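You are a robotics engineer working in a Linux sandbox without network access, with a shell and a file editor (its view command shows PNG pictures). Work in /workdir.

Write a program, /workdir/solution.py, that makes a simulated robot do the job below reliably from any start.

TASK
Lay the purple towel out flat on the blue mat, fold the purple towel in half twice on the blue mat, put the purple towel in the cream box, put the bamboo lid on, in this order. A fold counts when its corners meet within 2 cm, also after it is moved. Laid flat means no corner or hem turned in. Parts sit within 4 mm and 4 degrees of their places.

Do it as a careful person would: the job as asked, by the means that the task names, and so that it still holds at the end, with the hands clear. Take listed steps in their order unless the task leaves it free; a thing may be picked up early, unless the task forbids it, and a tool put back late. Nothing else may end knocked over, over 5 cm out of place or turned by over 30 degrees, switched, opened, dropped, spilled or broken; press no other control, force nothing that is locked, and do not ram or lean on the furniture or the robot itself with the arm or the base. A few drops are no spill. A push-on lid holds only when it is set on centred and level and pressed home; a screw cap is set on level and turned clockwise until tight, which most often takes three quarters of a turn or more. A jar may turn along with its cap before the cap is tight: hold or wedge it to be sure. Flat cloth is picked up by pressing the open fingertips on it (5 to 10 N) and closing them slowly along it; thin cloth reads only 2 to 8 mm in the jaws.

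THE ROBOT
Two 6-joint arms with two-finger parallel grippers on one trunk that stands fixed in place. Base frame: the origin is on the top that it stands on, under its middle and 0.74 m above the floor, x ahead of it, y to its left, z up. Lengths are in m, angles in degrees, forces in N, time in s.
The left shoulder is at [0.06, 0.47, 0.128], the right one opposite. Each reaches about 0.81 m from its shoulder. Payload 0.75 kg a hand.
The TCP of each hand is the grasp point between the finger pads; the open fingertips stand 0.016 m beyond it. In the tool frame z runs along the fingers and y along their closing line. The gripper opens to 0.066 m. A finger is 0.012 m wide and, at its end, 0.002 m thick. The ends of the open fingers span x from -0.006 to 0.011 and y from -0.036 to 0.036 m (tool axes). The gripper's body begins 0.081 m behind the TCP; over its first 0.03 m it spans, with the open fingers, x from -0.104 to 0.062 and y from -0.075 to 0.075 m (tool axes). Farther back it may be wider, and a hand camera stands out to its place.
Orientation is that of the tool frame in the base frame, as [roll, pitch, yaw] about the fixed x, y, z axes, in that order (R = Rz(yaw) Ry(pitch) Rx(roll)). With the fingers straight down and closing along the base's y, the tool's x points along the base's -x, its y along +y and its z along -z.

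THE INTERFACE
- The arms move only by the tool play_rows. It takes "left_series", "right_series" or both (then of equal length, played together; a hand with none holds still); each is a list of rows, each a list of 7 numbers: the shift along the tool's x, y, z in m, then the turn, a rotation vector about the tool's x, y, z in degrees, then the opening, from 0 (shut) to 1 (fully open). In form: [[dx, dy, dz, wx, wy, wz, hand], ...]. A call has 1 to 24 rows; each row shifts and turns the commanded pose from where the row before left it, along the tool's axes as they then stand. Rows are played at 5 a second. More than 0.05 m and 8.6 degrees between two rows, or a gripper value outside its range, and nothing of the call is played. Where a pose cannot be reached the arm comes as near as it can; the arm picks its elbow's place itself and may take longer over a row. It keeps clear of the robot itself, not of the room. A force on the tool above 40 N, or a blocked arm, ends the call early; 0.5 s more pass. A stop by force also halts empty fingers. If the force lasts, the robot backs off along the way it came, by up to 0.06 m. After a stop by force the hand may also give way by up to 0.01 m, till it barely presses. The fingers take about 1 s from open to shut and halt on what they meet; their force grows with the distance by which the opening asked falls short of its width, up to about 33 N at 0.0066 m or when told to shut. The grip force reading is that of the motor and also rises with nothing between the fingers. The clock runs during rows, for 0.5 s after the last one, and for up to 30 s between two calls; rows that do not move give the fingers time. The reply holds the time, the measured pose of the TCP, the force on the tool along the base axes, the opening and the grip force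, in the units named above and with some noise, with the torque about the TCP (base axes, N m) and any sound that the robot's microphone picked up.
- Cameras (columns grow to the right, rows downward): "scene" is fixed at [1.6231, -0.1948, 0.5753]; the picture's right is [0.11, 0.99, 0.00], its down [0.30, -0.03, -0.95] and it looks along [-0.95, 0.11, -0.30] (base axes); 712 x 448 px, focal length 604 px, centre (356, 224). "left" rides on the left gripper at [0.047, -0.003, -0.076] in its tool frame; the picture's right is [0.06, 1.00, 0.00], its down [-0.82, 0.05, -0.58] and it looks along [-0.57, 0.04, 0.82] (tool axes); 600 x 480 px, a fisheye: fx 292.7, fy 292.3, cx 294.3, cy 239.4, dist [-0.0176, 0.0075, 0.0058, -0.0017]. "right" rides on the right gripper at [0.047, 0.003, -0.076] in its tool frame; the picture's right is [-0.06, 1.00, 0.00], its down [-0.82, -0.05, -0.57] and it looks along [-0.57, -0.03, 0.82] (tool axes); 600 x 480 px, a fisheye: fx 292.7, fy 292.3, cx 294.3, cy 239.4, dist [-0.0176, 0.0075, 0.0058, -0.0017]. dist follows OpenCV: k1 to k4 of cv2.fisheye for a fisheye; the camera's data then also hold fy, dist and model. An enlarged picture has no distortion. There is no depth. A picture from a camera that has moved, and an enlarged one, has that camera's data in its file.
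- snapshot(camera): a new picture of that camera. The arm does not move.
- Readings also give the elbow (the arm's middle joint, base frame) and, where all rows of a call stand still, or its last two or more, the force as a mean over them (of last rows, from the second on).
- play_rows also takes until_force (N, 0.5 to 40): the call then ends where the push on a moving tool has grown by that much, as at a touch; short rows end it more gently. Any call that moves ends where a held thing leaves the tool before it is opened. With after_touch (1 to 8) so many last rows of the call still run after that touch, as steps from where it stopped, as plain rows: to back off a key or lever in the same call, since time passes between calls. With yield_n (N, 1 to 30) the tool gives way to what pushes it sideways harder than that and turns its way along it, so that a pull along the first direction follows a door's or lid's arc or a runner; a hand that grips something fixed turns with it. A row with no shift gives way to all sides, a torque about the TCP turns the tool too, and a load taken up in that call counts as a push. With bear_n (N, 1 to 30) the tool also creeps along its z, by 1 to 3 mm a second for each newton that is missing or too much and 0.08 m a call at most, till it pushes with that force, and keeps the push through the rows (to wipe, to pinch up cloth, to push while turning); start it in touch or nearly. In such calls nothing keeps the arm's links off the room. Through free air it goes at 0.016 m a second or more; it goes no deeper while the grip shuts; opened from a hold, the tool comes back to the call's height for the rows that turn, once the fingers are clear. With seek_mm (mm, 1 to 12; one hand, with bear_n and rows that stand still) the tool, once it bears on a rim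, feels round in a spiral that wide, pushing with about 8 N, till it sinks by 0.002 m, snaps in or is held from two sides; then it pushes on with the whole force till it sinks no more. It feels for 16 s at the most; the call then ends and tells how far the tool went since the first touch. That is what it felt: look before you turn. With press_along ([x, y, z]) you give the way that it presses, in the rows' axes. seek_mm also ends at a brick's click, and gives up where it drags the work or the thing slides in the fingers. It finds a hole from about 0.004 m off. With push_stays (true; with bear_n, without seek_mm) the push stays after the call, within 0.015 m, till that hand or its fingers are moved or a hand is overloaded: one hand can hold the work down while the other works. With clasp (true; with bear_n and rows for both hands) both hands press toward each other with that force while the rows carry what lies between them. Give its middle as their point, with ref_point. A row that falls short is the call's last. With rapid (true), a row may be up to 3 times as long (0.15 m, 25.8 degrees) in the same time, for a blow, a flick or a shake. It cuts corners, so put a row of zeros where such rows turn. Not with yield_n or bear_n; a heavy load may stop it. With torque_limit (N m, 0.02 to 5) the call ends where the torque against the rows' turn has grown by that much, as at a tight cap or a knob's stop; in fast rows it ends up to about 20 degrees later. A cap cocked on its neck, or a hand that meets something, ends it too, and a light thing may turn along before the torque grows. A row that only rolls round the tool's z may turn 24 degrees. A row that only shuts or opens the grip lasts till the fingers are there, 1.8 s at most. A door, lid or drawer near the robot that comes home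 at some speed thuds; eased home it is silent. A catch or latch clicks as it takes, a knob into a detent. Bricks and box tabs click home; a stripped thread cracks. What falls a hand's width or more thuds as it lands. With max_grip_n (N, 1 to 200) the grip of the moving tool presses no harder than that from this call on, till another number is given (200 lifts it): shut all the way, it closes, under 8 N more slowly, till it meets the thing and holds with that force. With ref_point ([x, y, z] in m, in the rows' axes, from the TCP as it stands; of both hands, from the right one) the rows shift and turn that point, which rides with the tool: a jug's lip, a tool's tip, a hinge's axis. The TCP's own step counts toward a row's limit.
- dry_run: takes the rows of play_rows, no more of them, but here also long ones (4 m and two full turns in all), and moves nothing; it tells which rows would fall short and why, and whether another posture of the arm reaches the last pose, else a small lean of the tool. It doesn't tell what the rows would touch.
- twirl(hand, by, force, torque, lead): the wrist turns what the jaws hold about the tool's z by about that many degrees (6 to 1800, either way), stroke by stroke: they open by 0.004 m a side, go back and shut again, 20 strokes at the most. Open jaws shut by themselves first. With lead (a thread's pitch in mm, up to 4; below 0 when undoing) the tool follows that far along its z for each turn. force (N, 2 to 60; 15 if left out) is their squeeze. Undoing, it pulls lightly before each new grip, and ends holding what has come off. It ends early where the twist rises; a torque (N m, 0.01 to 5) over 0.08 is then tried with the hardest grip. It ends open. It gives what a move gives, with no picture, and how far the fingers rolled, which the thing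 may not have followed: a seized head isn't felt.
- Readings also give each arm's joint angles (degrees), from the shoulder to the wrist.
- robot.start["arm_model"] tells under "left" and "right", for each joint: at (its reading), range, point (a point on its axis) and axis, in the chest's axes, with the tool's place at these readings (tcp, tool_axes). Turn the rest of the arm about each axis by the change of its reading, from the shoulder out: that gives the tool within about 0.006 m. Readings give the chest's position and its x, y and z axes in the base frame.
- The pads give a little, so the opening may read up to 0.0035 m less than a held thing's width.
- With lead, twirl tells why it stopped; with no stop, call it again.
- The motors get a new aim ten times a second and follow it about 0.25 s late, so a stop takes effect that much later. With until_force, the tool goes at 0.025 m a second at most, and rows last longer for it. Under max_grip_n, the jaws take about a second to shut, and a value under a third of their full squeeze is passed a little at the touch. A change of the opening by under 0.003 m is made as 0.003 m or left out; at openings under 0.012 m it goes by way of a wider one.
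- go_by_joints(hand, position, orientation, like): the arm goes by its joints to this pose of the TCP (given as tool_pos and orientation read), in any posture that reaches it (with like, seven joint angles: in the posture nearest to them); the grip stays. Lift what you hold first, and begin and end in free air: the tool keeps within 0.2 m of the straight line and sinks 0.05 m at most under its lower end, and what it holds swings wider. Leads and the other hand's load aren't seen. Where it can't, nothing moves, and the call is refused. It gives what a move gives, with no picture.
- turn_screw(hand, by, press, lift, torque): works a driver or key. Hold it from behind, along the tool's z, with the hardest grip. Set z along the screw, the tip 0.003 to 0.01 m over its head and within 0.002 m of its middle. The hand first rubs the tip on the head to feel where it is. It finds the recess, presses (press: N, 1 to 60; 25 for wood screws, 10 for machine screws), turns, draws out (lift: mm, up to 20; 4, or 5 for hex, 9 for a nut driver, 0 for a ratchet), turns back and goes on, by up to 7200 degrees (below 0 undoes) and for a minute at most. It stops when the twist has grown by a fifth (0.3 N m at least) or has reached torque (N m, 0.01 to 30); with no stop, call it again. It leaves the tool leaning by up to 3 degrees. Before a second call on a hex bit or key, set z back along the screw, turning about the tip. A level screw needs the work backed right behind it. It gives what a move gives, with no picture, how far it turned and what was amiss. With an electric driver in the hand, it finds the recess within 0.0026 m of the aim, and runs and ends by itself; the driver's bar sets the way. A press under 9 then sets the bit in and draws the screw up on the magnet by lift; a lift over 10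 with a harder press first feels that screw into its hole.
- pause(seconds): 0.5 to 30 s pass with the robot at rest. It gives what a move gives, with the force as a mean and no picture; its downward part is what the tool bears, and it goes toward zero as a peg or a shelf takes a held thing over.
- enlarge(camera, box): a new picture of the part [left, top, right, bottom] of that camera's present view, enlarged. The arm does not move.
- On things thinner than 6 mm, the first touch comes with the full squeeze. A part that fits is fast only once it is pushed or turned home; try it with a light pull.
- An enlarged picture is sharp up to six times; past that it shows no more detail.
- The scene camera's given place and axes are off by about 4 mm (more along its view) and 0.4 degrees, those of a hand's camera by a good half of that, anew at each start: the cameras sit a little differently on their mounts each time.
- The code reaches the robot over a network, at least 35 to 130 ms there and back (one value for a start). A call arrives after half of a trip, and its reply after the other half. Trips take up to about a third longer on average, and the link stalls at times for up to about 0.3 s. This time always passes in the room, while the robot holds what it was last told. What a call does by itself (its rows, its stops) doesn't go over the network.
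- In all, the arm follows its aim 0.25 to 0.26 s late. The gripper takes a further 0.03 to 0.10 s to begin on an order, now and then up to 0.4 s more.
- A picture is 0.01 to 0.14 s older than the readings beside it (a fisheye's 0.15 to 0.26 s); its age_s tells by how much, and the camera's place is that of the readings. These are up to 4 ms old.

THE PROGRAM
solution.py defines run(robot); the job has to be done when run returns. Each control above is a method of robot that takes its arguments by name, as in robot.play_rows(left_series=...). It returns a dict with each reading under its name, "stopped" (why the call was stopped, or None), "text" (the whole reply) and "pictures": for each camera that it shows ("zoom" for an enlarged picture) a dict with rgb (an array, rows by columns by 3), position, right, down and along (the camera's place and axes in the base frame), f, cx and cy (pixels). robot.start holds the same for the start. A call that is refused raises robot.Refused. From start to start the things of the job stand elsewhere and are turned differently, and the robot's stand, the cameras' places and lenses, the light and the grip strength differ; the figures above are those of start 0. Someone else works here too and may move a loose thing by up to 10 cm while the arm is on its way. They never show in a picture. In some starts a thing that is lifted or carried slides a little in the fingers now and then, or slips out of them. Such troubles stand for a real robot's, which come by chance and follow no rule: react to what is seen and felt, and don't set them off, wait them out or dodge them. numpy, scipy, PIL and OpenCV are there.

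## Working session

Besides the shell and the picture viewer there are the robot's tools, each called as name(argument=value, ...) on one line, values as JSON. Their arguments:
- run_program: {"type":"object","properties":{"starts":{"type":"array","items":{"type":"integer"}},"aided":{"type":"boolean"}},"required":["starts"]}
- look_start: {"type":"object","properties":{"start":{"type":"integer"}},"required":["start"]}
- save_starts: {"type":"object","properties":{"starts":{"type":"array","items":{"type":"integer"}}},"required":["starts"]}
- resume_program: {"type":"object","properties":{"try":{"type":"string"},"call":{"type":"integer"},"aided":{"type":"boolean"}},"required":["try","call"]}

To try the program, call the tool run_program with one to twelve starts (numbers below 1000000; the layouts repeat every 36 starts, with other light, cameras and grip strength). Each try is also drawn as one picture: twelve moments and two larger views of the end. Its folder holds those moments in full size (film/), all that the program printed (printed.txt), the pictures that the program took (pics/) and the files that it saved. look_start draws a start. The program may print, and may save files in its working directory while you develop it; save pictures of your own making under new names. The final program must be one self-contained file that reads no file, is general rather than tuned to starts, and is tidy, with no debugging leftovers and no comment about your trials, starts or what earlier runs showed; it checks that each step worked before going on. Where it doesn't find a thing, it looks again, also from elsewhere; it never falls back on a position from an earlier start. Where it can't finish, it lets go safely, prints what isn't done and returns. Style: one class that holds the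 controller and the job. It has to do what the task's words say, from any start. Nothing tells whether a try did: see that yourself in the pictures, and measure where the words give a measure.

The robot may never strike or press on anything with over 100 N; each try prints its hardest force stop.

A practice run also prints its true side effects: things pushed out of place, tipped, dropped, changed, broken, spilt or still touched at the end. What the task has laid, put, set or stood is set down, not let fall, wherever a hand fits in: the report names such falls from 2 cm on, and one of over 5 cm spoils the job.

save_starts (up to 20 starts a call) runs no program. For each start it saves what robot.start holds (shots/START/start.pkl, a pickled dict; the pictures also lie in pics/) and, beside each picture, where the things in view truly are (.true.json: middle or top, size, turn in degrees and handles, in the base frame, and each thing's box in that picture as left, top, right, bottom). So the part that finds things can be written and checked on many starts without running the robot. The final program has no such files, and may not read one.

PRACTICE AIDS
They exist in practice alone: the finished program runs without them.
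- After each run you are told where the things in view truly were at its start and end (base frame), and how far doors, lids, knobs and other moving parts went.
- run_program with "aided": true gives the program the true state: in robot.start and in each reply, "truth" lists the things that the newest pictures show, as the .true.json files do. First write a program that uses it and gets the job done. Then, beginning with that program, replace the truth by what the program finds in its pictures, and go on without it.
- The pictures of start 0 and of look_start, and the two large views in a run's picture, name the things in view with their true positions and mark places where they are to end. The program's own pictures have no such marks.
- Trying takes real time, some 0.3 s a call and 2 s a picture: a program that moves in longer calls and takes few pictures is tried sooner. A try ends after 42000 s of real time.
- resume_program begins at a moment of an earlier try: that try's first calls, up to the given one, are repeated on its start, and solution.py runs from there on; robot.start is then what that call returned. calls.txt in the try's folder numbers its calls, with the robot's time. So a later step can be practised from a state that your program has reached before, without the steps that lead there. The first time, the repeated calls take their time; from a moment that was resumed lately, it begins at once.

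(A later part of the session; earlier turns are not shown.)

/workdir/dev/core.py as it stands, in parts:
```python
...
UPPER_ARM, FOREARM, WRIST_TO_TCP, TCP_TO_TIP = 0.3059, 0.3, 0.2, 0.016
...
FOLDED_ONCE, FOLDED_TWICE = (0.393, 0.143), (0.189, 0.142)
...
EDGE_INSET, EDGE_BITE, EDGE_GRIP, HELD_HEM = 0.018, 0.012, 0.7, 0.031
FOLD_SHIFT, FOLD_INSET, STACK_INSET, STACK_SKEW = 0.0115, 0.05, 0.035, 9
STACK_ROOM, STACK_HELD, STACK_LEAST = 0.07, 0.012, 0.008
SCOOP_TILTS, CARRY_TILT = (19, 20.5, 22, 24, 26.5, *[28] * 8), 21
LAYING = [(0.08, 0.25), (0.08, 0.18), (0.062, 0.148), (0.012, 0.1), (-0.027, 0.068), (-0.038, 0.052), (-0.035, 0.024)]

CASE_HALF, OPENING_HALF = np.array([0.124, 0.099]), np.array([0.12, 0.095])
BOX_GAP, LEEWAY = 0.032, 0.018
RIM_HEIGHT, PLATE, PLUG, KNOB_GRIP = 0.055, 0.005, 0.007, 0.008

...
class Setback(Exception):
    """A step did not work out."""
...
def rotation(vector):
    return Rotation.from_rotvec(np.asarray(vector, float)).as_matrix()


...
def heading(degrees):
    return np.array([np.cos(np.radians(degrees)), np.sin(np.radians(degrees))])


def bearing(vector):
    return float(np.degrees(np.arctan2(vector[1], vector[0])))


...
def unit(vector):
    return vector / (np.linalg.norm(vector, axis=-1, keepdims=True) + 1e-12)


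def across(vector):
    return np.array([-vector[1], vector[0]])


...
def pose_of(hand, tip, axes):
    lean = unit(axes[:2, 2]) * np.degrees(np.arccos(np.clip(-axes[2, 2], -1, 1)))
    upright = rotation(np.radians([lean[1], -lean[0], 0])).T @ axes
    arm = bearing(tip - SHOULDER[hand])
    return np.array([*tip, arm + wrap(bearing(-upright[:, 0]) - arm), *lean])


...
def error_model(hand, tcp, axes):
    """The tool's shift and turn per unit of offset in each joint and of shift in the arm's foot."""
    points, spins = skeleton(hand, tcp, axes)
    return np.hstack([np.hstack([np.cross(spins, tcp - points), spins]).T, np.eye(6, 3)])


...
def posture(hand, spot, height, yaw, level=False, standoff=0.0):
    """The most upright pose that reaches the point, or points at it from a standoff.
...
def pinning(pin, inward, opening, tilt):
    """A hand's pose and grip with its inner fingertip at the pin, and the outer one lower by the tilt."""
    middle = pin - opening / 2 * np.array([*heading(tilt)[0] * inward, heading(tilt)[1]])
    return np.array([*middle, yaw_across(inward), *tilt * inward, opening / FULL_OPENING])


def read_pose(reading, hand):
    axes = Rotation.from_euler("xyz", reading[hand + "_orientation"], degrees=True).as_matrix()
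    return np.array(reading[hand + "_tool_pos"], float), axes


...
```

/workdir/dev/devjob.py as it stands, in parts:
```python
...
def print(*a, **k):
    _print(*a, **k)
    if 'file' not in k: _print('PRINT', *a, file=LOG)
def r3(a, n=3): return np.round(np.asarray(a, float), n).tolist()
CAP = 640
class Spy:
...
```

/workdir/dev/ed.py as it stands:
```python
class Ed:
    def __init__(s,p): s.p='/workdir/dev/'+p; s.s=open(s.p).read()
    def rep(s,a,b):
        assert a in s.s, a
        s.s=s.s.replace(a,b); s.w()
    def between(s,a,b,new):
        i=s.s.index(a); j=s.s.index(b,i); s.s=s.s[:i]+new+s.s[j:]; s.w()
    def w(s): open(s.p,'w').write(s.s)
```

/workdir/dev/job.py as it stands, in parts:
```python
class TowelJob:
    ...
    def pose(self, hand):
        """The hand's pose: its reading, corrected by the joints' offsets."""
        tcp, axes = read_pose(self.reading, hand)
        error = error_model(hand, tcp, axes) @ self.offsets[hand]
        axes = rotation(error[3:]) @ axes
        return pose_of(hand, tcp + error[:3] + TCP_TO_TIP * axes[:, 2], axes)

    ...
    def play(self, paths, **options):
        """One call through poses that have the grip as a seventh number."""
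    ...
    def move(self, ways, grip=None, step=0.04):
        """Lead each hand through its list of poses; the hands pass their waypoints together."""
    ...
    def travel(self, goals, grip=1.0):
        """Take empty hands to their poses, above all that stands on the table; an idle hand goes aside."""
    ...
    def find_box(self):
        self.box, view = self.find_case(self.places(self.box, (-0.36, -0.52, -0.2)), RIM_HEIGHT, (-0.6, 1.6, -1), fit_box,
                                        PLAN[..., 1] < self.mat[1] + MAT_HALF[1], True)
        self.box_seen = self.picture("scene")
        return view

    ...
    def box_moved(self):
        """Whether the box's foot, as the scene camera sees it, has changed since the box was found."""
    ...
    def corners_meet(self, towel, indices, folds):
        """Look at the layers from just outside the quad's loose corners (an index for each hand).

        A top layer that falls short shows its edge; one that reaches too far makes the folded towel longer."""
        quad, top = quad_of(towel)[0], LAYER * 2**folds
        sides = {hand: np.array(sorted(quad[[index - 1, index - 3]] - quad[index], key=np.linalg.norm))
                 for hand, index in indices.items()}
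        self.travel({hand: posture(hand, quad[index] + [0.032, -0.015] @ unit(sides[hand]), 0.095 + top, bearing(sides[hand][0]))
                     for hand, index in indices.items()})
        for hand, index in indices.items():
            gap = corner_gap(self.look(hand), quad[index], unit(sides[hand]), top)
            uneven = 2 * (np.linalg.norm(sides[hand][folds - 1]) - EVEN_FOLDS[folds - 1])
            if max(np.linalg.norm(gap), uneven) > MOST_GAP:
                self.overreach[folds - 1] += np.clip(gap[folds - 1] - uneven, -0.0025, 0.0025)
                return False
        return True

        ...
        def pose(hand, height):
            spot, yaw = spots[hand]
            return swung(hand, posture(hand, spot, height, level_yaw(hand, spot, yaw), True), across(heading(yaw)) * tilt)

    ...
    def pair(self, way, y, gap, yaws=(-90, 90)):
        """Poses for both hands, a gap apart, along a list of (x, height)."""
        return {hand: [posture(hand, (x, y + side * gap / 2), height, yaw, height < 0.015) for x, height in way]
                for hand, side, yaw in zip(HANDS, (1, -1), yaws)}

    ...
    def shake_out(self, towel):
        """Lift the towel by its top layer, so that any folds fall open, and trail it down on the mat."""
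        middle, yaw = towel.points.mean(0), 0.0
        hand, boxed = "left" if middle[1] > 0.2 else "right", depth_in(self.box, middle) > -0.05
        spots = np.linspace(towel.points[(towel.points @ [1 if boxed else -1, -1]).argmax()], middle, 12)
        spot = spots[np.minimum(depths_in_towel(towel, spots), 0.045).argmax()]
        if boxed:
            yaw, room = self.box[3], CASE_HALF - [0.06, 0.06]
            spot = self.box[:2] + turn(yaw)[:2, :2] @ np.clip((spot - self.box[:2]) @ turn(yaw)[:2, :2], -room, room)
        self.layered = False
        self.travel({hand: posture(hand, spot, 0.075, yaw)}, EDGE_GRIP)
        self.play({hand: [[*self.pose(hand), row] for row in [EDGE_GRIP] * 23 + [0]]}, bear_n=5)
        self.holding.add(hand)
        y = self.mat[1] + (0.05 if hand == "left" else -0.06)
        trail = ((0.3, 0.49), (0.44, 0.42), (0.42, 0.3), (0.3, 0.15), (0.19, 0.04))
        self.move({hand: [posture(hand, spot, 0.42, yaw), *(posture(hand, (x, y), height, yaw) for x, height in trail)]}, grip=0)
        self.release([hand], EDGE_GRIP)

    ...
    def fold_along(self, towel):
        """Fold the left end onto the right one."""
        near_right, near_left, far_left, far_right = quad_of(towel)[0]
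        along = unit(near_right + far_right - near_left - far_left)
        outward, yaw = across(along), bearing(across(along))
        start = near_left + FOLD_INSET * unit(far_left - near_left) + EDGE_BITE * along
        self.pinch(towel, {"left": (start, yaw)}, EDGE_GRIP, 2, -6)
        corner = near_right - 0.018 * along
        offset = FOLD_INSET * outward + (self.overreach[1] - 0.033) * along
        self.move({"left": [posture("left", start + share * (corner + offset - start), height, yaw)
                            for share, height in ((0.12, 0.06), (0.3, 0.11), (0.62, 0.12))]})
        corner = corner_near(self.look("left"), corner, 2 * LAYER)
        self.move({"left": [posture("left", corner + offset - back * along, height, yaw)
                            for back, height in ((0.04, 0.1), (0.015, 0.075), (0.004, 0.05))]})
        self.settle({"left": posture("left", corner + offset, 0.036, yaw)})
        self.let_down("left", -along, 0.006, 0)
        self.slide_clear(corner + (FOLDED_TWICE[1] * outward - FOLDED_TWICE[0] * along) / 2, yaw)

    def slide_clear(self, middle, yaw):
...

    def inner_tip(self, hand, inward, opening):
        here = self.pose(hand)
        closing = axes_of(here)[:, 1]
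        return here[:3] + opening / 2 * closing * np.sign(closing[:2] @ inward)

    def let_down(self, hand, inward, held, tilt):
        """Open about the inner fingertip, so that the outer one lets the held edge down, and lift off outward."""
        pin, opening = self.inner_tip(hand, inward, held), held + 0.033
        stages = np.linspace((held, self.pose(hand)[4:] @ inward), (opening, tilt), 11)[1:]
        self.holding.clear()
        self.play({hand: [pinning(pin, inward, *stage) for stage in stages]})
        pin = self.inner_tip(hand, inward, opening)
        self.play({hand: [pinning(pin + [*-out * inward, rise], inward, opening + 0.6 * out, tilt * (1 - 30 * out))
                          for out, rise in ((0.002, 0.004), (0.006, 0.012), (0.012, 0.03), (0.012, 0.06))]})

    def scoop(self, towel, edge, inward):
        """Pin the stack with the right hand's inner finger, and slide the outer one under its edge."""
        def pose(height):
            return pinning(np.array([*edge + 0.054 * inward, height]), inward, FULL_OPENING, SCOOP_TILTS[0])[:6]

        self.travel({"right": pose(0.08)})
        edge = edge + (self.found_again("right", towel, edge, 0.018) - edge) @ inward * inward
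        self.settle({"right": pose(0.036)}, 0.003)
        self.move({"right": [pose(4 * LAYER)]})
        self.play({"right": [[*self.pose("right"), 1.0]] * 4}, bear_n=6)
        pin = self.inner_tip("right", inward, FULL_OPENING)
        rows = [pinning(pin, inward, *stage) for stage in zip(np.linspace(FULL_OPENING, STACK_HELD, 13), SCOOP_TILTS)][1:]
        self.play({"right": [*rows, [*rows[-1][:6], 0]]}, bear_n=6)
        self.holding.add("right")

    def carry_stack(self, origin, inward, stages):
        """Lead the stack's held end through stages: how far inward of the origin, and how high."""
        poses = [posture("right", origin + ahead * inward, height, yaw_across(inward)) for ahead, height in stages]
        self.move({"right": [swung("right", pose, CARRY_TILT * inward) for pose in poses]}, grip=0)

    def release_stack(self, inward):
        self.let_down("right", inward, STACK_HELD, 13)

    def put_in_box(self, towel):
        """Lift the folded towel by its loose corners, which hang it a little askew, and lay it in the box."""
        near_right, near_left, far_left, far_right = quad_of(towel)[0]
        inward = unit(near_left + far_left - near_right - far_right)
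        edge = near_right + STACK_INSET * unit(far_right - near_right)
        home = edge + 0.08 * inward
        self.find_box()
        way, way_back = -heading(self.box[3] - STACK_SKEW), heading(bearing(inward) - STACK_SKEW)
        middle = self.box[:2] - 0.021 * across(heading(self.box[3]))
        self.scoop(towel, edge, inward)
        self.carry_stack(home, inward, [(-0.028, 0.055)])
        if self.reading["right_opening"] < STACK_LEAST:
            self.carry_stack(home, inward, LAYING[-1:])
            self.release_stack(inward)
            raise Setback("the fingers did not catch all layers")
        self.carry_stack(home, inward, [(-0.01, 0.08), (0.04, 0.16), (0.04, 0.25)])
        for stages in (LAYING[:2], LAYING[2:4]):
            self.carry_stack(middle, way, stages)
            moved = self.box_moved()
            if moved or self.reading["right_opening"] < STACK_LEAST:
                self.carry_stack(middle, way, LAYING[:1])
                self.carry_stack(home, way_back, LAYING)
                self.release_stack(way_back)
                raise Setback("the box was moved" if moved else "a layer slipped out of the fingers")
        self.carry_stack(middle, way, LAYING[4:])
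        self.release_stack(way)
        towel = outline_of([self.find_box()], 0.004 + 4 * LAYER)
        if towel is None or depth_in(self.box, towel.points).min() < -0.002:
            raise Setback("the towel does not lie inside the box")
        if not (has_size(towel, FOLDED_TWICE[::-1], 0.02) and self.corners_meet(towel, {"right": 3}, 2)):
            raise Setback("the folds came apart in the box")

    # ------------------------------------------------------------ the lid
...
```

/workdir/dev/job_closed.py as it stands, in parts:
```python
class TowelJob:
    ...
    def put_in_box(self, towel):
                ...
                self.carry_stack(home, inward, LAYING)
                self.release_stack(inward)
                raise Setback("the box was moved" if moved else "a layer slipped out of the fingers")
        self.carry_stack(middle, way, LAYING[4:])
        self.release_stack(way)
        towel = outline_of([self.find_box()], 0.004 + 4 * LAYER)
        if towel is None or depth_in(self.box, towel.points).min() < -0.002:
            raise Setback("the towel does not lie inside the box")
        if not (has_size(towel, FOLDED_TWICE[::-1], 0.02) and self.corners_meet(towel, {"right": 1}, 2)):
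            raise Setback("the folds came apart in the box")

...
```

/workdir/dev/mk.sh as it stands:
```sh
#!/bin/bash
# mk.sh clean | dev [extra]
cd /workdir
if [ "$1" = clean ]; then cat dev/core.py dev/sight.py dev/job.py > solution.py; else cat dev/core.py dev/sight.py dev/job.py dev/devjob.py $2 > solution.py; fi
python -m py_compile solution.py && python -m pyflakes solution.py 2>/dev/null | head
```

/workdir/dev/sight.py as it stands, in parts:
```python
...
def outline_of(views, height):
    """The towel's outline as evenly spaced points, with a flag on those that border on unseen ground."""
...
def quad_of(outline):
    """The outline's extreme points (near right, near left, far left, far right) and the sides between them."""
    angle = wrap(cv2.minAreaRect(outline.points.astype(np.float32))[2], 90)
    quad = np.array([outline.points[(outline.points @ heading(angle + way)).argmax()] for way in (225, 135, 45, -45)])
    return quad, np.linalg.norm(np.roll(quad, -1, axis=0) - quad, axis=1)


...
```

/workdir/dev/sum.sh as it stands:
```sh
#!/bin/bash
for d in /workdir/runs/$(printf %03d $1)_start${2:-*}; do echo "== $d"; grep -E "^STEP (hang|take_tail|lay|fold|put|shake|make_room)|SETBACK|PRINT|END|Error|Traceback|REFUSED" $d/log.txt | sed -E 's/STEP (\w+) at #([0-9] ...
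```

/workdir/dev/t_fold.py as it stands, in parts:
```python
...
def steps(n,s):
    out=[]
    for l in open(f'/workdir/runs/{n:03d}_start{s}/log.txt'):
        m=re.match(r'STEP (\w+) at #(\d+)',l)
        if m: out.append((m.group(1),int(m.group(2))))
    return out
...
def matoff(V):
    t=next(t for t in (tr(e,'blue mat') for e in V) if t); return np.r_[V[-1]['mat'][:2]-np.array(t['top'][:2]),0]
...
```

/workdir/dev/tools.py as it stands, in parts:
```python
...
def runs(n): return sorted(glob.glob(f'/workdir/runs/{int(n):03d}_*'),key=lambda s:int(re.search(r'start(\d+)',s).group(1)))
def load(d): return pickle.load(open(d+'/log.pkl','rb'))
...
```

```bash
cd /workdir/dev; python - <<'E'
exec(open('ed.py').read())
e=Ed('core.py')
e.rep("FOLD_SHIFT, FOLD_INSET, STACK_INSET, STACK_SKEW = 0.0115, 0.05, 0.035, 9\nSTACK_ROOM, STACK_HELD, STACK_LEAST = 0.07, 0.012, 0.008","FOLD_SHIFT, FOLD_INSET = 0.0115, 0.05\nSTACK_HELD, STACK_LEAST = 0.012, 0.008")
e.between("LAYING = ","\n\nCASE_HALF","LAYING = [(0.03, 0.22), (0.042, 0.14), (0.035, 0.108), (0.0, 0.075), (-0.022, 0.055), (-0.03, 0.042), (-0.027, 0.024)]")
e=Ed('job.py')
e.between("        self.let_down(\"left\", -along, 0.006, 0)","    def inner_tip",'''        self.let_down("left", -along, 0.006, 0)

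''')
e.between("    def release_stack","        towel = outline_of([self.find_box()]",'''    def release_stack(self, inward):
        """Open about the inner fingertip, so that the outer one lets the hems down, and lift off."""
        pin = self.inner_tip("right", inward, STACK_HELD)
        stages = np.linspace((0, STACK_HELD, CARRY_TILT), (0.006, 0.056, 6), 11)[1:]
        self.holding.clear()
        self.play({"right": [pinning(pin - [*out * inward, 0], inward, opening, tilt) for out, opening, tilt in stages]})
        self.move({"right": [self.pose("right") + [0, 0, 0.06, 0, 0, 0]]})

    def put_in_box(self, towel):
        """Lift the folded towel by the middle of its hems, so that it hangs level, and lay it in the box."""
        near_right, near_left, far_left, far_right = quad_of(towel)[0]
        inward = unit(far_left + far_right - near_left - near_right)
        edge = near_right + 0.52 * (near_left - near_right)
        home = edge + FOLDED_TWICE[1] / 2 * inward
        self.find_box()
        way = -across(heading(self.box[3]))
        middle = self.box[:2] + 0.012 * way + 0.004 * across(way)
        self.scoop(towel, edge, inward)
        self.carry_stack(home, inward, [(-0.02, 0.055)])
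        if self.reading["right_opening"] < STACK_LEAST:
            self.carry_stack(home, inward, LAYING[-1:])
            self.release_stack(inward)
            raise Setback("the fingers did not catch all layers")
        self.carry_stack(home, inward, [(-0.005, 0.08), (0.02, 0.14), (0.02, 0.21)])
        for stages in (LAYING[:1], LAYING[1:3]):
            self.carry_stack(middle, way, stages)
            moved = self.box_moved()
            if moved or self.reading["right_opening"] < STACK_LEAST:
                self.carry_stack(middle, way, LAYING[:1])
                self.carry_stack(home, inward, LAYING)
                self.release_stack(inward)
                raise Setback("the box was moved" if moved else "a layer slipped out of the fingers")
        self.carry_stack(middle, way, LAYING[3:])
        self.release_stack(way)
''')
e.rep('self.corners_meet(towel, {"right": 3}, 2)','self.corners_meet(towel, {"right": 1}, 2)')
e.rep('''        self.travel({hand: posture(hand, quad[index] + [0.032, -0.015] @ unit(sides[hand]), 0.095 + top, bearing(sides[hand][0]))
                     for hand, index in indices.items()})''','''        ahead = {hand: unit(pair[pair[:, 0].argmax()]) for hand, pair in sides.items()}
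        self.travel({hand: posture(hand, quad[index] - 0.015 * unit(sides[hand]).sum(0) + 0.047 * ahead[hand], 0.095 + top, bearing(ahead[hand]))
                     for hand, index in indices.items()})''')
e.rep("(towel.points @ [1 if boxed else -1, -1])","(towel.points @ [-1, 1 if boxed else -1])")
e.between("    def let_down(self","    def scoop",'''    def let_down(self, hand, inward, held):
        """Open about the inner fingertip, so that the outer one lets the held edge down, and lift off outward."""
        pin, opening = self.inner_tip(hand, inward, held), held + 0.033
        stages = np.linspace((held, self.pose(hand)[4:] @ inward), (opening, 0), 11)[1:]
        self.holding.clear()
        self.play({hand: [pinning(pin, inward, *stage) for stage in stages]})
        pin = self.inner_tip(hand, inward, opening)
        self.play({hand: [pinning(pin + [*-out * inward, rise], inward, opening + 0.6 * out, 0)
                          for out, rise in ((0.002, 0.004), (0.006, 0.012), (0.012, 0.03), (0.012, 0.06))]})

''')
e.rep('self.let_down("left", -along, 0.006, 0)','self.let_down("left", -along, 0.006)')
E
grep -n "CAP" devjob.py; sed -i 's/^CAP = 640/CAP = 480/' devjob.py; ./mk.sh dev; cat t_all.py | cut -c1-250
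```

```text
13:CAP = 640
20:            if s.t > CAP: raise KeyboardInterrupt('cap')
exec(open('/workdir/dev/t_fold.py').read().split("if __name__")[0])
import ast
f=lambda a: str((np.asarray(a)*1000).round().astype(int).tolist()).replace(', ',' ')
def table(n,s):
    txt=open(f'/workdir/runs/{n:03d}_start{s}/log.txt').read().split('\n'); gaps=[]
    for l in txt:
        if l.startswith('  GAP'): gaps.append(l[6:].strip())
        m=re.match(r'  MEET (\w+) (\d) sides (\[.*?\]) (\[.*?\]) corners (\[\[.*\]\])',l)
        if not m: continue
        P=np.array(ast.literal_eval(m.group(5))); sides=ast.literal_eval(m.group(3))
        if m.group(2)=='1':
            o=np.argsort(P[:,1]); R,Lf=P[o[:2]],P[o[2:]]; R=R[np.argsort(R[:,2])]; Lf=Lf[np.argsort(Lf[:,2])]
            al=unit(R[0,:2]-Lf[0,:2]); M=np.array([al,-across(al)])
            print(n,s,'F1',m.group(1),'B-A (right,over): left',f(M@(Lf[1]-Lf[0])[:2]),'right',f(M@(R[1]-R[0])[:2]),f(sides),gaps)
        else:
            P=P[np.argsort(P[:,2])]; inbox=P[0,1]<-0.15 and sides[0]<sides[1]
            if inbox:
                yaw=float(re.findall(r"BOX \[[^,]*,[^,]*,[^,]*, (-?[\d.]+)",'\n'.join(txt))[-1]); w=-heading(yaw)
            else: w=np.array([0,1.])
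            M=np.array([w,across(w)])
            print(n,s,'  BOX' if inbox else ' F2',m.group(1),'(in,out)',f((P[1:,:2]-P[0,:2])@M.T),'z',f(P[:,2]),'spread',round(1000*np.linalg.norm(P[:,None,:2]-P[:,:2],axis=-1).max()),f(sides),gaps)
        gaps=[]
for n in sys.argv[1:]:
    for d in runs(n): table(int(n),int(d.split('start')[1]))
```

run_program(starts=[52,53,54,55], aided=true)

```text
start 52: the program ran to its end; ended at 482 s after 324 calls; force stops 0; side effects: none; picture: runs/082_start52/film.png
truly, at the start (base frame, m): purple towel middle [0.318, 0.486, 0.02], its own corners [[0.311, 0.407, 0.003], [0.44, 0.487, 0.009], [0.238, 0.565, 0.003], [0.274, 0.401, 0.003]], 32% lying open; blue mat top [0.385, 0.155, 0.0], turned 90.0 degrees; cream box top [0.332, -0.167, 0.005], turned 106.0 degrees; cream box middle [0.332, -0.167, 0.028], turned 106.0 degrees; bamboo lid middle [0.333, -0.438, 0.017], turned 92.0 degrees
truly, at the end (base frame, m): purple towel middle [0.266, 0.186, 0.011], its own corners [[0.269, -0.028, 0.003], [0.294, 0.244, 0.003], [0.346, 0.399, 0.003], [0.277, 0.224, 0.003]], 38% lying open; blue mat top [0.385, 0.155, 0.0], turned 90.0 degrees; cream box top [0.334, -0.185, 0.005], turned 104.0 degrees; cream box middle [0.334, -0.185, 0.028], turned 104.0 degrees; bamboo lid middle [0.333, -0.438, 0.017], turned 92.0 degrees
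Trying again: the folds came apart in the box.
Trying again: the towel did not hang by a corner.
Trying again: the load slipped out of the fingers.
Trying again: the towel did not hang by a corner.
Traceback (most recent call last):
  File "solution.py", line 763, in move
    self.play({hand: path[:24] for hand, path in paths.items()})
    ~~~~~~~~~^^^^^^^^^^^^^^^^^^^^^^^^^^^^^^^^^^^^^^^^^^^^^^^^^^^
  File "solution.py", line 734, in play
    self.reading, self.just_moved = self.robot.play_rows(**series, **options), True
                                    ~~~~~~~~~~~~~~~~~~~~^^^^^^^^^^^^^^^^^^^^^
  File "solution.py", line 1420, in f
    if s.t > CAP: raise KeyboardInterrupt('cap')
                  ^^^^^^^^^^^^^^^^^^^^^^^^^^^^^^
KeyboardInterrupt: cap

start 53: the program ran to its end; ended at 481 s after 348 calls; force stops 0; side effects: tw towel is still touched; picture: runs/082_start53/film.png
truly, at the start (base frame, m): purple towel middle [0.42, 0.399, 0.021], its own corners [[0.401, 0.322, 0.003], [0.536, 0.391, 0.01], [0.342, 0.484, 0.003], [0.422, 0.305, 0.048]], 31% lying open; blue mat top [0.385, 0.055, 0.0], turned 90.0 degrees; cream box top [0.336, -0.264, 0.005], turned 93.0 degrees; cream box middle [0.336, -0.264, 0.028], turned 93.0 degrees; bamboo lid middle [0.338, -0.518, 0.017], turned 81.0 degrees
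truly, at the end (base frame, m): purple towel middle [0.287, 0.089, 0.011], its own corners [[0.22, -0.105, 0.004], [0.236, 0.272, 0.061], [0.232, 0.252, 0.077], [0.225, -0.114, 0.018]], 49% lying open; blue mat top [0.385, 0.055, 0.0], turned 90.0 degrees; cream box top [0.336, -0.264, 0.005], turned 93.0 degrees; cream box middle [0.336, -0.264, 0.028], turned 93.0 degrees; bamboo lid middle [0.338, -0.518, 0.017], turned 81.0 degrees; wrist rest lid middle [0.29, 0.2, -0.337], turned 90.0 degrees; battery cell middle [0.36, 0.213, -0.324], turned 90.0 degrees; battery cell middle [0.36, 0.157, -0.324], turned 90.0 degrees; speed knob middle [0.29, 0.33, -0.349], turned 90.0 degrees; grille thumb nut middle [0.36, 0.285, -0.35], turned 90.0 degrees; grille parts board middle [0.245, 0.25, -0.352], turned 90.0 degrees; grille thumb nut middle [0.36, 0.345, -0.35], turned 90.0 degrees
Trying again: the towel did not hang by a corner.
Trying again: the load slipped out of the fingers.
Traceback (most recent call last):
  File "solution.py", line 763, in move
    self.play({hand: path[:24] for hand, path in paths.items()})
    ~~~~~~~~~^^^^^^^^^^^^^^^^^^^^^^^^^^^^^^^^^^^^^^^^^^^^^^^^^^^
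  File "solution.py", line 734, in play
    self.reading, self.just_moved = self.robot.play_rows(**series, **options), True
                                    ~~~~~~~~~~~~~~~~~~~~^^^^^^^^^^^^^^^^^^^^^
  File "solution.py", line 1420, in f
    if s.t > CAP: raise KeyboardInterrupt('cap')
                  ^^^^^^^^^^^^^^^^^^^^^^^^^^^^^^
KeyboardInterrupt: cap

start 54: the program ran to its end; ended at 303 s after 230 calls; force stops 0; side effects: none; picture: runs/082_start54/film.png
truly, at the start (base frame, m): purple towel middle [0.403, 0.353, 0.026], its own corners [[0.406, 0.274, 0.003], [0.497, 0.401, 0.008], [0.322, 0.37, 0.005], [0.464, 0.279, 0.039]], 22% lying open; blue mat top [0.385, 0.055, 0.0], turned 90.0 degrees; cream box top [0.379, -0.269, 0.005], turned 84.0 degrees; cream box middle [0.379, -0.269, 0.028], turned 84.0 degrees; bamboo lid middle [0.385, -0.528, 0.017], turned 97.0 degrees; mirror pan middle [0.319, 0.25, -0.172], turned 90.0 degrees; tube lamp body middle [0.245, -0.055, -0.144], turned 90.0 degrees; lamp cover board middle [0.245, 0.25, -0.187], turned 90.0 degrees; plug-in lamp tube middle [0.292, -0.3, -0.177], turned 90.0 degrees
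truly, at the end (base frame, m): purple towel middle [0.381, -0.277, 0.018], its own corners [[0.287, -0.209, 0.014], [0.284, -0.208, 0.02], [0.301, -0.204, 0.026], [0.294, -0.203, 0.009]], 25% lying open; blue mat top [0.385, 0.055, 0.0], turned 90.0 degrees; cream box top [0.382, -0.267, 0.005], turned 84.0 degrees; cream box middle [0.382, -0.267, 0.028], turned 84.0 degrees; bamboo lid middle [0.383, -0.268, 0.065], turned 84.0 degrees; plug-in lamp tube middle [0.292, -0.355, -0.177], turned 90.0 degrees; plug-in lamp tube middle [0.292, -0.41, -0.177], turned 90.0 degrees; plug-in lamp tube middle [0.292, -0.3, -0.177], turned 90.0 degrees; plug-in lamp tube middle [0.292, -0.465, -0.177], turned 90.0 degrees; lamp tube board middle [0.245, -0.36, -0.183], turned 90.0 degrees
The job is done.

start 55: the program ran to its end; ended at 481 s after 355 calls; force stops 0; side effects: tw towel is still touched; picture: runs/082_start55/film.png
truly, at the start (base frame, m): purple towel middle [0.395, 0.393, 0.022], its own corners [[0.377, 0.313, 0.003], [0.508, 0.388, 0.01], [0.311, 0.474, 0.003], [0.404, 0.314, 0.048]], 28% lying open; blue mat top [0.385, 0.055, 0.0], turned 90.0 degrees; cream box top [0.355, -0.268, 0.005], turned 83.0 degrees; cream box middle [0.355, -0.268, 0.028], turned 83.0 degrees; bamboo lid middle [0.369, -0.525, 0.017], turned 96.0 degrees
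truly, at the end (base frame, m): purple towel middle [0.347, -0.317, 0.067], its own corners [[0.33, -0.243, 0.083], [0.348, -0.252, 0.073], [0.365, -0.244, 0.094], [0.315, -0.25, 0.097]], 15% lying open; blue mat top [0.385, 0.055, 0.0], turned 90.0 degrees; cream box top [0.355, -0.268, 0.005], turned 83.0 degrees; cream box middle [0.355, -0.268, 0.028], turned 83.0 degrees; bamboo lid middle [0.369, -0.525, 0.017], turned 96.0 degrees
Trying again: the towel is not where it was.
Traceback (most recent call last):
  File "solution.py", line 1445, in picture
    v = super().picture(camera)
  File "solution.py", line 835, in picture
    self.reading, self.just_moved = self.robot.pause(seconds=0.5), False
                                    ~~~~~~~~~~~~~~~~^^^^^^^^^^^^^
  File "solution.py", line 1420, in f
    if s.t > CAP: raise KeyboardInterrupt('cap')
                  ^^^^^^^^^^^^^^^^^^^^^^^^^^^^^^
KeyboardInterrupt: cap
```

```bash
cd /workdir/dev; ./sum.sh 82; sed -i 's/inbox=P\[0,1\]<-0.15 and sides\[0\]<sides\[1\]/inbox=sides[0]<sides[1]/; s/w=-heading(yaw)/w=heading(yaw)/' t_all.py; python t_all.py 82
```

```text
== /workdir/runs/082_start52
make_room#12 hang_by_tip#23 take_tail#34 lay_by_diagonal#44 lay_out#56 lay_out#77 fold_across#98 fold_along#127 put_in_box#153 SETBACK in put_in_box: the folds came apart in the box PRINT Trying again: the folds came apart in the box. shake_out#186 hang_by_tip#200 SETBACK in hang_by_tip: the towel did not hang by a corner SETBACK in spread: the towel did not hang by a corner PRINT Trying again: the towel did not hang by a corner. shake_out#222 SETBACK in shake_out: the load slipped out of the fingers SETBACK in spread: the load slipped out of the fingers PRINT Trying again: the load slipped out of the fingers. hang_by_tip#232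 SETBACK in hang_by_tip: the towel did not hang by a corner SETBACK in spread: the towel did not hang by a corner PRINT Trying again: the towel did not hang by a corner. shake_out#253 hang_by_tip#267 take_tail#279 lay_by_diagonal#290 lay_out#302 hang_by_tip#323 Traceback (most recent call last): END 481.8 
== /workdir/runs/082_start53
make_room#12 hang_by_tip#16 take_tail#29 lay_by_diagonal#42 lay_out#54 fold_across#73 fold_along#101 shake_out#126 hang_by_tip#140 SETBACK in hang_by_tip: the towel did not hang by a corner SETBACK in spread: the towel did not hang by a corner PRINT Trying again: the towel did not hang by a corner. shake_out#164 SETBACK in shake_out: the load slipped out of the fingers SETBACK in spread: the load slipped out of the fingers PRINT Trying again: the load slipped out of the fingers. hang_by_tip#177 take_tail#189 lay_by_diagonal#201 lay_out#213 hang_by_tip#233 take_tail#246 lay_by_diagonal#259 lay_out#271 lay_out#290 fold_across#311 fold_along#341 Traceback (most recent call last): END 481.2 
== /workdir/runs/082_start54
make_room#12 hang_by_tip#19 take_tail#30 lay_by_diagonal#40 lay_out#52 lay_out#71 lay_out#92 fold_across#111 fold_along#140 put_in_box#167 put_lid_on#197 PRINT The job is done. END 302.6 
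== /workdir/runs/082_start55
make_room#12 hang_by_tip#16 take_tail#27 lay_by_diagonal#37 lay_out#49 lay_out#68 fold_across#89 fold_along#116 shake_out#141 hang_by_tip#159 SETBACK in hang_by_tip: the towel is not where it was SETBACK in spread: the towel is not where it was PRINT Trying again: the towel is not where it was. hang_by_tip#174 take_tail#186 lay_by_diagonal#198 hang_by_tip#210 take_tail#221 lay_by_diagonal#233 lay_out#245 lay_out#264 fold_across#284 fold_along#312 put_in_box#337 Traceback (most recent call last): END 481.3 
82 52 F1 True B-A (right,over): left [13 0] right [9 -5] [396 139 393 140] ['[-2.6, 15.7] 15.9', '[-4.3, -2.7] 5.1']
82 52  F2 True (in,out) [[-7 -2] [-10 2] [9 -2]] z [3 9 14 20] spread 19 [192 142 188 143] ['[5.6, 12.8] 14.0']
82 53 F1 True B-A (right,over): left [14 3] right [11 -2] [398 143 389 134] ['[-2.8, 14.5] 14.8', '[-2.8, -4.8] 5.6']
82 53  F2 False (in,out) [[-7 2] [-9 -3] [3 -15]] z [5 11 20 22] spread 20 [195 138 183 143] ['[14.2, 12.0] 18.6']
82 53 F1 True B-A (right,over): left [11 6] right [10 -5] [400 138 393 134] ['[-9.2, 14.5] 17.2', '[-2.3, -5.8] 6.2']
82 54 F1 True B-A (right,over): left [7 1] right [6 0] [394 141 389 139] ['[-1.0, 9.7] 9.8', '[-5.2, -2.2] 5.6']
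82 54  F2 True (in,out) [[-3 2] [-5 5] [14 0]] z [3 9 15 23] spread 20 [193 140 181 140] ['[2.0, 17.7] 17.9']
82 54   BOX True (in,out) [[-6 -7] [-9 -6] [7 0]] z [9 14 20 26] spread 17 [140 194 138 175] ['[-1.4, 15.5] 15.6']
82 55 F1 True B-A (right,over): left [16 4] right [9 -4] [400 140 387 137] ['[-6.7, 16.2] 17.6', '[-7.8, -1.4] 7.9']
82 55  F2 False (in,out) [[-10 -1] [-20 2] [-11 -4]] z [3 9 14 27] spread 20 [196 141 187 137] ['[2.7, 11.5] 11.8']
82 55 F1 True B-A (right,over): left [12 5] right [6 -5] [393 141 391 132] ['[-5.9, 12.9] 14.2', '[6.9, -8.9] 11.3']
82 55  F2 True (in,out) [[-6 -5] [-7 3] [-1 -1]] z [3 9 13 30] spread 8 [189 143 183 141] ['[1.1, 5.2] 5.3']
```

```bash
cd /workdir/dev; cat t_seq.py | cut -c1-260; cat tools.py | cut -c1-200; grep -nE "INBOX|BOX " ../runs/082_start52/log.txt | cut -c1-260 | tail -6
```

```text
exec(open('/workdir/dev/t_fold.py').read().split("if __name__")[0])
ims=[]; n=int(sys.argv[1])
for d in runs(n):
    s=int(d.split('start')[1])
    if len(sys.argv)>2 and str(s) not in sys.argv[2:]: continue
    V,C=load(d); N=[x for x in pickle.load(open(d+'/notes.pkl','rb')) if x[0]=='towel']; S=steps(n,s); off=matoff(V)
    for x in N[1:]:
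        if x[4]>0: continue
        W=[e for e in V[:x[2]] if e['name']=='left'][-1]; v=toview(W)
        W2=[e for e in V[:x[2]] if e['name']=='right'][-1]
        x0,y0=.1,V[-1]['mat'][1]-.27; res=.0021
        a=topv(v,x0,x0+.48,y0,y0+.54,res); b=topv(toview(W2),x0,x0+.48,y0,y0+.54,res); h=a.shape[1]//2
        a[:,:h]=b[:,:h]
        T=tcorners(W)
        if T is not None:
            for t in T+off: cv2.circle(a,(int((t[1]-y0)/res),int((t[0]-x0)/res)),3,(255,0,0),-1)
        nx=next((m for m,c in S if c>=x[1] and m in('hang_by_tip','lay_out','shake_out','fold_across')),'')
        ims.append(label(a,f'{s} #{x[1]} >{nx[:7]}'))
sheet(ims,7)
exec(open('/workdir/dev/core.py').read())
exec('def sheet'+open('/workdir/dev/cam.py').read().split('def sheet')[1])
import pickle,glob,os,re,sys,time
np.set_printoptions(precision=4,suppress=True,linewidth=200)
def runs(n): return sorted(glob.glob(f'/workdir/runs/{int(n):03d}_*'),key=lambda s:int(re.search(r'start(\d+)',s).group(1)))
def load(d): return pickle.load(open(d+'/log.pkl','rb'))
def toview(e):
    pic=dict(rgb=e['rgb'],position=e['at'],right=e['axes'][:,0],down=e['axes'][:,1],along=e['axes'][:,2],f=e['focal'][0],fy=e['focal'][1],cx=e['centre'][0],cy=e['centre'][1])
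    if e['fisheye'] is not None: pic.update(model='fisheye',dist=e['fisheye'])
    return make_view(pic,e['cast'])
def label(im,t):
    im=np.ascontiguousarray(im); cv2.putText(im,str(t),(4,16),0,.55,(0,0,0),3); cv2.putText(im,str(t),(4,16),0,.55,(255,255,0),1); return im
def topv(v,x0=.08,x1=.6,y0=-.2,y1=.62,res=.0015,z=.003,img=None):
    X,Y=np.meshgrid(np.arange(x0,x1,res),np.arange(y0,y1,res),indexing='ij')
    return sample(v.rgb if img is None else img,project(v,np.stack([X,Y,0*X+z],-1))).astype(np.uint8)
def crop(v,c=(.33,.2,.15),half=.36,size=(400,300)):
    q=project(v,np.array(c)); s=half*v.focal[0]/np.linalg.norm(v.at-c)
    k=size[0]/(2*s); M=np.array([[k,0,size[0]/2-k*q[0]],[0,k,size[1]/2-k*q[1]]])
    return cv2.warpAffine(v.rgb,M,size,flags=cv2.INTER_CUBIC)
def tcorners(e):
    t=[t for t in (e['truth'] or []) if t['name']=='purple towel']
    return np.array(t[0]['own_corners']) if t else None
exec(open('/workdir/dev/sight.py').read())
def L(n,s): return load(f'/workdir/runs/{n:03d}_start{s}')
def tr(e,name):
    t=[t for t in (e['truth'] or []) if t['name']==name]
    return t[-1] if t else None
def show(V,idx,cols=3,size=None):
    sheet([label(V[i]['rgb'].copy() if size is None else cv2.resize(V[i]['rgb'],size,interpolation=cv2.INTER_AREA),f"{i} {V[i]['name']} {V[i].get('step','')}") for i in idx],cols)
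def draw(v,pose,half=CASE_HALF,im=None,col=(255,0,0)):
    im=v.rgb.copy() if im is None else im
    t=np.linspace(-1,1,33); o=np.ones_like(t)
    P=np.concatenate([np.stack(p,-1) for p in ((o,t),(-o,t),(t,o),(t,-o))])*half
    for q in project(v,pose[:3]+P@axes_of(pose)[:,:2].T): cv2.circle(im,(int(round(q[0])),int(round(q[1]))),1,col,-1)
    return im
14:  BOX [0.3309, -0.1658, 0.0514, 15.8701, 0.6999, -0.1794] lid None [('cream box', {'centre': [0.332, -0.167, 0.028], 'yaw': 106.0, 'tilt': 0}), ('bamboo lid', {'centre': [0.333, -0.438, 0.017], 'yaw': 92.0, 'tilt': 0})]
25:  BOX [0.3331, -0.1846, 0.0524, 13.9635, -0.1649, 0.2993] lid None [('cream box', {'centre': [0.334, -0.185, 0.028], 'yaw': 104.0, 'tilt': 0}), ('bamboo lid', {'centre': [0.333, -0.438, 0.017], 'yaw': 92.0, 'tilt': 0})]
182:  BOX [0.3331, -0.1845, 0.052, 14.0213, 0.1373, -0.0041] lid None [('cream box', {'centre': [0.334, -0.185, 0.028], 'yaw': 104.0, 'tilt': 0}), ('bamboo lid', {'centre': [0.333, -0.438, 0.017], 'yaw': 92.0, 'tilt': 0})]
208:  BOX [0.3334, -0.1841, 0.0515, 13.9054, -0.371, 0.2348] lid None [('cream box', {'centre': [0.334, -0.185, 0.028], 'yaw': 104.0, 'tilt': 0}), ('bamboo lid', {'centre': [0.333, -0.438, 0.017], 'yaw': 92.0, 'tilt': 0})]
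210:  INBOX corners [[0.278, -0.14, 0.008], [0.266, -0.148, 0.008], [0.24, -0.153, 0.017], [0.296, -0.134, 0.008]] open 0.22
```

```bash
cd /workdir/dev; cat > t_f5.py <<'E'
exec(open('/workdir/dev/t_fold.py').read().split("if __name__")[0])
f=lambda a: str((np.asarray(a)*1000).round().astype(int).tolist()).replace(', ',' ')
def tow(r):
    t=[t for t in (r.get('truth') or []) if t['name']=='purple towel']
    return t[0] if t else None
name,hand=sys.argv[1],sys.argv[2]
for a in sys.argv[3:]:
  n,_,only=a.partition(':')
  for d in runs(n):
    s=int(d.split('start')[1])
    if only and int(only)!=s: continue
    V,C=load(d); S=steps(int(n),s)
    for i,(m,c) in enumerate(S):
        if m!=name: continue
        end=next((c2 for m2,c2 in S[i+1:] if m2 in('survey','recover','put_lid_on')),len(C))
        print('==',n,s,c,'matoff',f(matoff(V))); O=None
        for k in range(c,end):
            nm,kw,r=C[k]; t=tow(r)
            if nm!='play_rows' or t is None: continue
            P=np.array(t['own_corners'])
            if O is None:
                if name=='fold_along': o=np.argsort(P[:,1]); O=[*o[:2][np.argsort(P[o[:2],2])],*o[2:][np.argsort(-P[o[2:],2])]]
                else: O=np.argsort(P[:,2])
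            P=P[O]; tcp,ax=read_pose(r,hand); e=error_model(hand,tcp,ax)@r['offsets'][hand]; ax=rotation(e[3:])@ax; p=pose_of(hand,tcp+e[:3]+TCP_TO_TIP*ax[:,2],ax); p[:2]-=matoff(V)[:2]
            print(k,'tip',f(p[:3]),p[3:].round().astype(int),f"o{r[hand+'_opening']*1000:.1f}",'Ar',f(P[0]),'Br',f(P[1]-P[0]),'Bl',f(P[2]-P[0]),'Al',f(P[3]-P[0]),'| Al-tip',f(P[3]-p[:3]),'top',t['top_z'])
E
python t_f5.py fold_along left 82
```

```text
== 82 52 127 matoff [-2 1 0]
127 tip [280 321 63] [ 2  0 -6] o46.0 Ar [234 -62 4] Br [5 -9 13] Bl [-10 386 12] Al [-10 399 0] | Al-tip [-56 16 -59] top 0.017
130 tip [278 324 24] [ 2  0 -6] o46.0 Ar [234 -62 4] Br [5 -9 13] Bl [-10 386 12] Al [-10 399 0] | Al-tip [-54 13 -20] top 0.017
131 tip [279 326 8] [ 2  0 -6] o46.0 Ar [234 -62 4] Br [5 -9 13] Bl [-10 386 12] Al [-10 399 0] | Al-tip [-55 11 -4] top 0.017
132 tip [281 322 4] [ 2  1 -7] o6.8 Ar [232 -48 4] Br [4 -9 13] Bl [9 369 33] Al [5 362 6] | Al-tip [-44 -8 6] top 0.037
133 tip [273 330 41] [ 1 -2 -5] o4.9 Ar [231 -42 4] Br [4 -7 13] Bl [-2 365 66] Al [-2 364 36] | Al-tip [-44 -8 -1] top 0.07
134 tip [291 120 130] [2 1 0] o4.9 Ar [231 -42 4] Br [4 -7 12] Bl [13 152 149] Al [14 167 124] | Al-tip [-46 5 -2] top 0.153
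137 tip [288 -8 52] [2 0 0] o4.9 Ar [231 -42 4] Br [4 -7 12] Bl [10 21 72] Al [11 41 51] | Al-tip [-46 7 3] top 0.076
138 tip [285 -16 41] [ 2  0 -1] o4.9 Ar [231 -42 4] Br [4 -7 12] Bl [7 14 60] Al [9 34 41] | Al-tip [-45 8 4] top 0.064
139 tip [282 -13 36] [2 0 0] o4.9 Ar [231 -42 4] Br [3 -7 11] Bl [4 18 55] Al [6 36 35] | Al-tip [-45 7 3] top 0.059
140 tip [283 -26 31] [2 0 1] o39.1 Ar [231 -42 3] Br [2 -7 6] Bl [-2 -10 11] Al [2 9 17] | Al-tip [-50 -7 -11] top 0.03
141 tip [284 -44 92] [2 0 0] o46.5 Ar [231 -42 3] Br [2 -7 6] Bl [-2 -10 11] Al [2 9 17] | Al-tip [-51 11 -72] top 0.03
== 82 53 101 matoff [2 -4 0]
101 tip [296 252 65] [-5  0 -6] o46.1 Ar [213 -123 8] Br [1 -11 14] Bl [30 383 1] Al [34 397 -5] | Al-tip [-49 22 -62] top 0.022
104 tip [298 256 23] [-5 -1 -6] o46.1 Ar [213 -123 8] Br [1 -11 14] Bl [30 383 1] Al [34 397 -5] | Al-tip [-51 18 -20] top 0.022
105 tip [299 256 9] [-5  0 -6] o46.1 Ar [213 -123 8] Br [1 -11 14] Bl [30 383 1] Al [34 397 -5] | Al-tip [-52 18 -6] top 0.022
106 tip [300 251 4] [-5  0 -7] o7.3 Ar [211 -108 8] Br [1 -11 14] Bl [46 378 14] Al [52 372 8] | Al-tip [-37 13 12] top 0.024
107 tip [292 263 39] [-5 -2 -4] o4.8 Ar [211 -96 10] Br [1 -8 10] Bl [36 368 55] Al [42 367 42] | Al-tip [-39 8 13] top 0.065
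108 tip [285 46 130] [-5  1 -1] o4.8 Ar [211 -97 9] Br [1 -7 11] Bl [28 139 144] Al [35 148 132] | Al-tip [-39 5 11] top 0.153
111 tip [269 -70 54] [-5  2 -4] o4.8 Ar [211 -97 9] Br [1 -8 11] Bl [13 23 67] Al [20 32 55] | Al-tip [-38 5 10] top 0.076
112 tip [266 -76 36] [-5  1 -3] o4.8 Ar [211 -97 10] Br [0 -7 10] Bl [9 18 49] Al [17 27 37] | Al-tip [-38 6 11] top 0.059
113 tip [264 -93 33] [-4  2 -8] o38.6 Ar [211 -97 5] Br [-3 -7 7] Bl [3 -9 16] Al [14 3 18] | Al-tip [-39 -1 -10] top 0.047
114 tip [261 -109 77] [ -4   5 -12] o45.9 Ar [210 -97 5] Br [-2 -7 6] Bl [3 -9 15] Al [15 3 17] | Al-tip [-36 15 -55] top 0.033
== 82 53 341 matoff [2 -4 0]
341 tip [276 249 62] [ 0  0 -6] o45.8 Ar [222 -134 4] Br [5 -10 14] Bl [-3 387 12] Al [3 398 -1] | Al-tip [-51 15 -59] top 0.022
344 tip [276 251 25] [ 0  0 -6] o45.8 Ar [222 -134 4] Br [5 -10 14] Bl [-3 387 12] Al [3 398 -1] | Al-tip [-51 13 -22] top 0.022
345 tip [276 252 7] [ 0  0 -6] o45.8 Ar [222 -134 4] Br [5 -10 14] Bl [-3 387 12] Al [3 398 -1] | Al-tip [-51 12 -4] top 0.022
346 tip [279 248 4] [ 0  1 -7] o7.1 Ar [219 -119 4] Br [4 -10 14] Bl [23 369 38] Al [30 385 21] | Al-tip [-30 18 21] top 0.042
347 tip [269 258 39] [ 0 -2 -4] o4.8 Ar [220 -105 4] Br [5 -9 14] Bl [12 357 73] Al [16 377 57] | Al-tip [-33 14 22] top 0.077
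== 82 54 140 matoff [3 5 0]
140 tip [297 253 62] [-2  0 -6] o45.9 Ar [236 -125 4] Br [0 -6 12] Bl [10 391 9] Al [11 398 -1] | Al-tip [-50 20 -59] top 0.016
143 tip [302 260 24] [-2  0 -6] o45.9 Ar [236 -125 4] Br [0 -6 12] Bl [10 391 9] Al [11 398 -1] | Al-tip [-55 13 -21] top 0.016
144 tip [301 261 9] [-1  0 -6] o45.9 Ar [236 -125 4] Br [0 -6 12] Bl [10 391 9] Al [11 398 -1] | Al-tip [-54 12 -6] top 0.016
145 tip [302 254 4] [-1  1 -7] o4.6 Ar [233 -110 4] Br [0 -5 11] Bl [33 349 34] Al [24 365 12] | Al-tip [-45 1 12] top 0.038
146 tip [294 265 39] [-2 -2 -4] o4.3 Ar [233 -101 4] Br [0 -2 12] Bl [20 352 68] Al [14 365 42] | Al-tip [-47 -1 7] top 0.072
147 tip [300 50 126] [-1  1  0] o4.3 Ar [233 -100 4] Br [0 -3 12] Bl [23 137 149] Al [22 160 127] | Al-tip [-45 10 5] top 0.153
150 tip [288 -61 55] [-2  1 -2] o4.3 Ar [233 -100 4] Br [0 -3 11] Bl [11 27 78] Al [12 50 61] | Al-tip [-43 11 10] top 0.082
151 tip [286 -71 42] [-2  1 -4] o4.3 Ar [233 -100 4] Br [0 -3 11] Bl [8 20 65] Al [10 41 49] | Al-tip [-43 12 11] top 0.069
152 tip [284 -67 31] [-2  1 -2] o4.3 Ar [233 -100 4] Br [-1 -3 9] Bl [6 22 54] Al [10 40 42] | Al-tip [-41 7 15] top 0.058
153 tip [285 -70 36] [-2  1 -2] o4.3 Ar [233 -100 4] Br [0 -3 11] Bl [7 20 58] Al [10 39 45] | Al-tip [-42 9 13] top 0.062
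154 tip [286 -86 30] [-2  2 -6] o39.3 Ar [233 -100 3] Br [-2 -3 6] Bl [-5 -5 12] Al [0 14 20] | Al-tip [-53 0 -7] top 0.031
155 tip [286 -103 78] [ -2   5 -12] o46.2 Ar [233 -100 3] Br [-2 -3 6] Bl [-5 -5 12] Al [0 14 20] | Al-tip [-53 17 -55] top 0.031
== 82 55 116 matoff [-1 -1 0]
116 tip [282 241 64] [ 2  0 -6] o45.8 Ar [238 -142 10] Br [4 -9 18] Bl [-15 381 5] Al [-11 397 -7] | Al-tip [-55 14 -61] top 0.028
119 tip [280 244 24] [ 2  0 -6] o45.8 Ar [238 -142 10] Br [4 -9 18] Bl [-15 381 5] Al [-11 397 -7] | Al-tip [-53 11 -21] top 0.028
120 tip [282 243 8] [ 2  0 -6] o45.8 Ar [238 -142 10] Br [4 -9 18] Bl [-15 381 5] Al [-11 397 -7] | Al-tip [-55 12 -5] top 0.028
121 tip [283 239 4] [ 2  1 -7] o6.7 Ar [233 -128 10] Br [2 -13 7] Bl [4 375 24] Al [13 380 0] | Al-tip [-37 13 6] top 0.034
122 tip [275 250 38] [ 2 -1 -4] o4.9 Ar [231 -114 9] Br [3 -11 8] Bl [-3 359 61] Al [3 373 35] | Al-tip [-41 9 6] top 0.07
123 tip [289 30 131] [ 1  1 -1] o4.9 Ar [231 -114 9] Br [3 -11 8] Bl [8 136 149] Al [19 155 126] | Al-tip [-39 11 4] top 0.158
126 tip [288 -86 61] [ 2  4 -8] o4.9 Ar [231 -114 10] Br [3 -11 7] Bl [6 15 73] Al [16 37 53] | Al-tip [-41 9 2] top 0.083
127 tip [282 -89 37] [ 2  3 -7] o4.9 Ar [231 -114 8] Br [1 -10 8] Bl [0 14 51] Al [10 34 31] | Al-tip [-41 9 2] top 0.059
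128 tip [281 -102 31] [  1   3 -10] o39.4 Ar [228 -114 5] Br [2 -10 7] Bl [-1 -18 22] Al [5 -6 31] | Al-tip [-48 -18 5] top 0.04
129 tip [282 -117 65] [  2   6 -14] o46.1 Ar [228 -114 3] Br [1 -10 6] Bl [-2 -20 11] Al [4 -11 24] | Al-tip [-50 -8 -38] top 0.033
== 82 55 312 matoff [-1 -1 0]
312 tip [278 249 63] [ 0  0 -6] o46.1 Ar [219 -131 3] Br [5 -6 6] Bl [3 387 9] Al [8 399 0] | Al-tip [-51 19 -60] top 0.017
315 tip [278 253 23] [ 0  0 -6] o46.1 Ar [219 -131 3] Br [5 -6 6] Bl [3 387 9] Al [8 399 0] | Al-tip [-51 15 -20] top 0.017
316 tip [279 253 8] [ 0  0 -6] o46.1 Ar [219 -131 3] Br [5 -6 6] Bl [3 387 9] Al [8 399 0] | Al-tip [-52 15 -5] top 0.017
317 tip [280 249 4] [ 0  0 -6] o7.0 Ar [215 -116 3] Br [5 -5 6] Bl [13 385 23] Al [32 393 0] | Al-tip [-33 28 -1] top 0.031
318 tip [272 258 38] [-1 -1 -5] o6.4 Ar [214 -102 3] Br [5 -5 6] Bl [3 372 56] Al [33 384 25] | Al-tip [-25 24 -10] top 0.064
319 tip [287 47 131] [ 0  1 -1] o6.4 Ar [214 -101 3] Br [5 -6 6] Bl [15 137 149] Al [48 180 128] | Al-tip [-25 32 0] top 0.157
322 tip [270 -65 52] [ 0  1 -2] o6.4 Ar [214 -101 3] Br [5 -6 6] Bl [-3 25 66] Al [31 68 49] | Al-tip [-25 32 0] top 0.08
323 tip [268 -70 37] [ 0  1 -2] o6.4 Ar [214 -101 3] Br [5 -6 6] Bl [-5 19 50] Al [28 62 35] | Al-tip [-26 31 1] top 0.069
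324 tip [268 -89 34] [ 0  2 -5] o38.6 Ar [214 -101 3] Br [5 -6 6] Bl [-3 -7 10] Al [1 -1 27] | Al-tip [-53 -13 -4] top 0.031
325 tip [266 -105 77] [ -1   4 -11] o46.1 Ar [214 -101 3] Br [5 -6 6] Bl [-3 -7 10] Al [1 -1 27] | Al-tip [-51 3 -47] top 0.031
```

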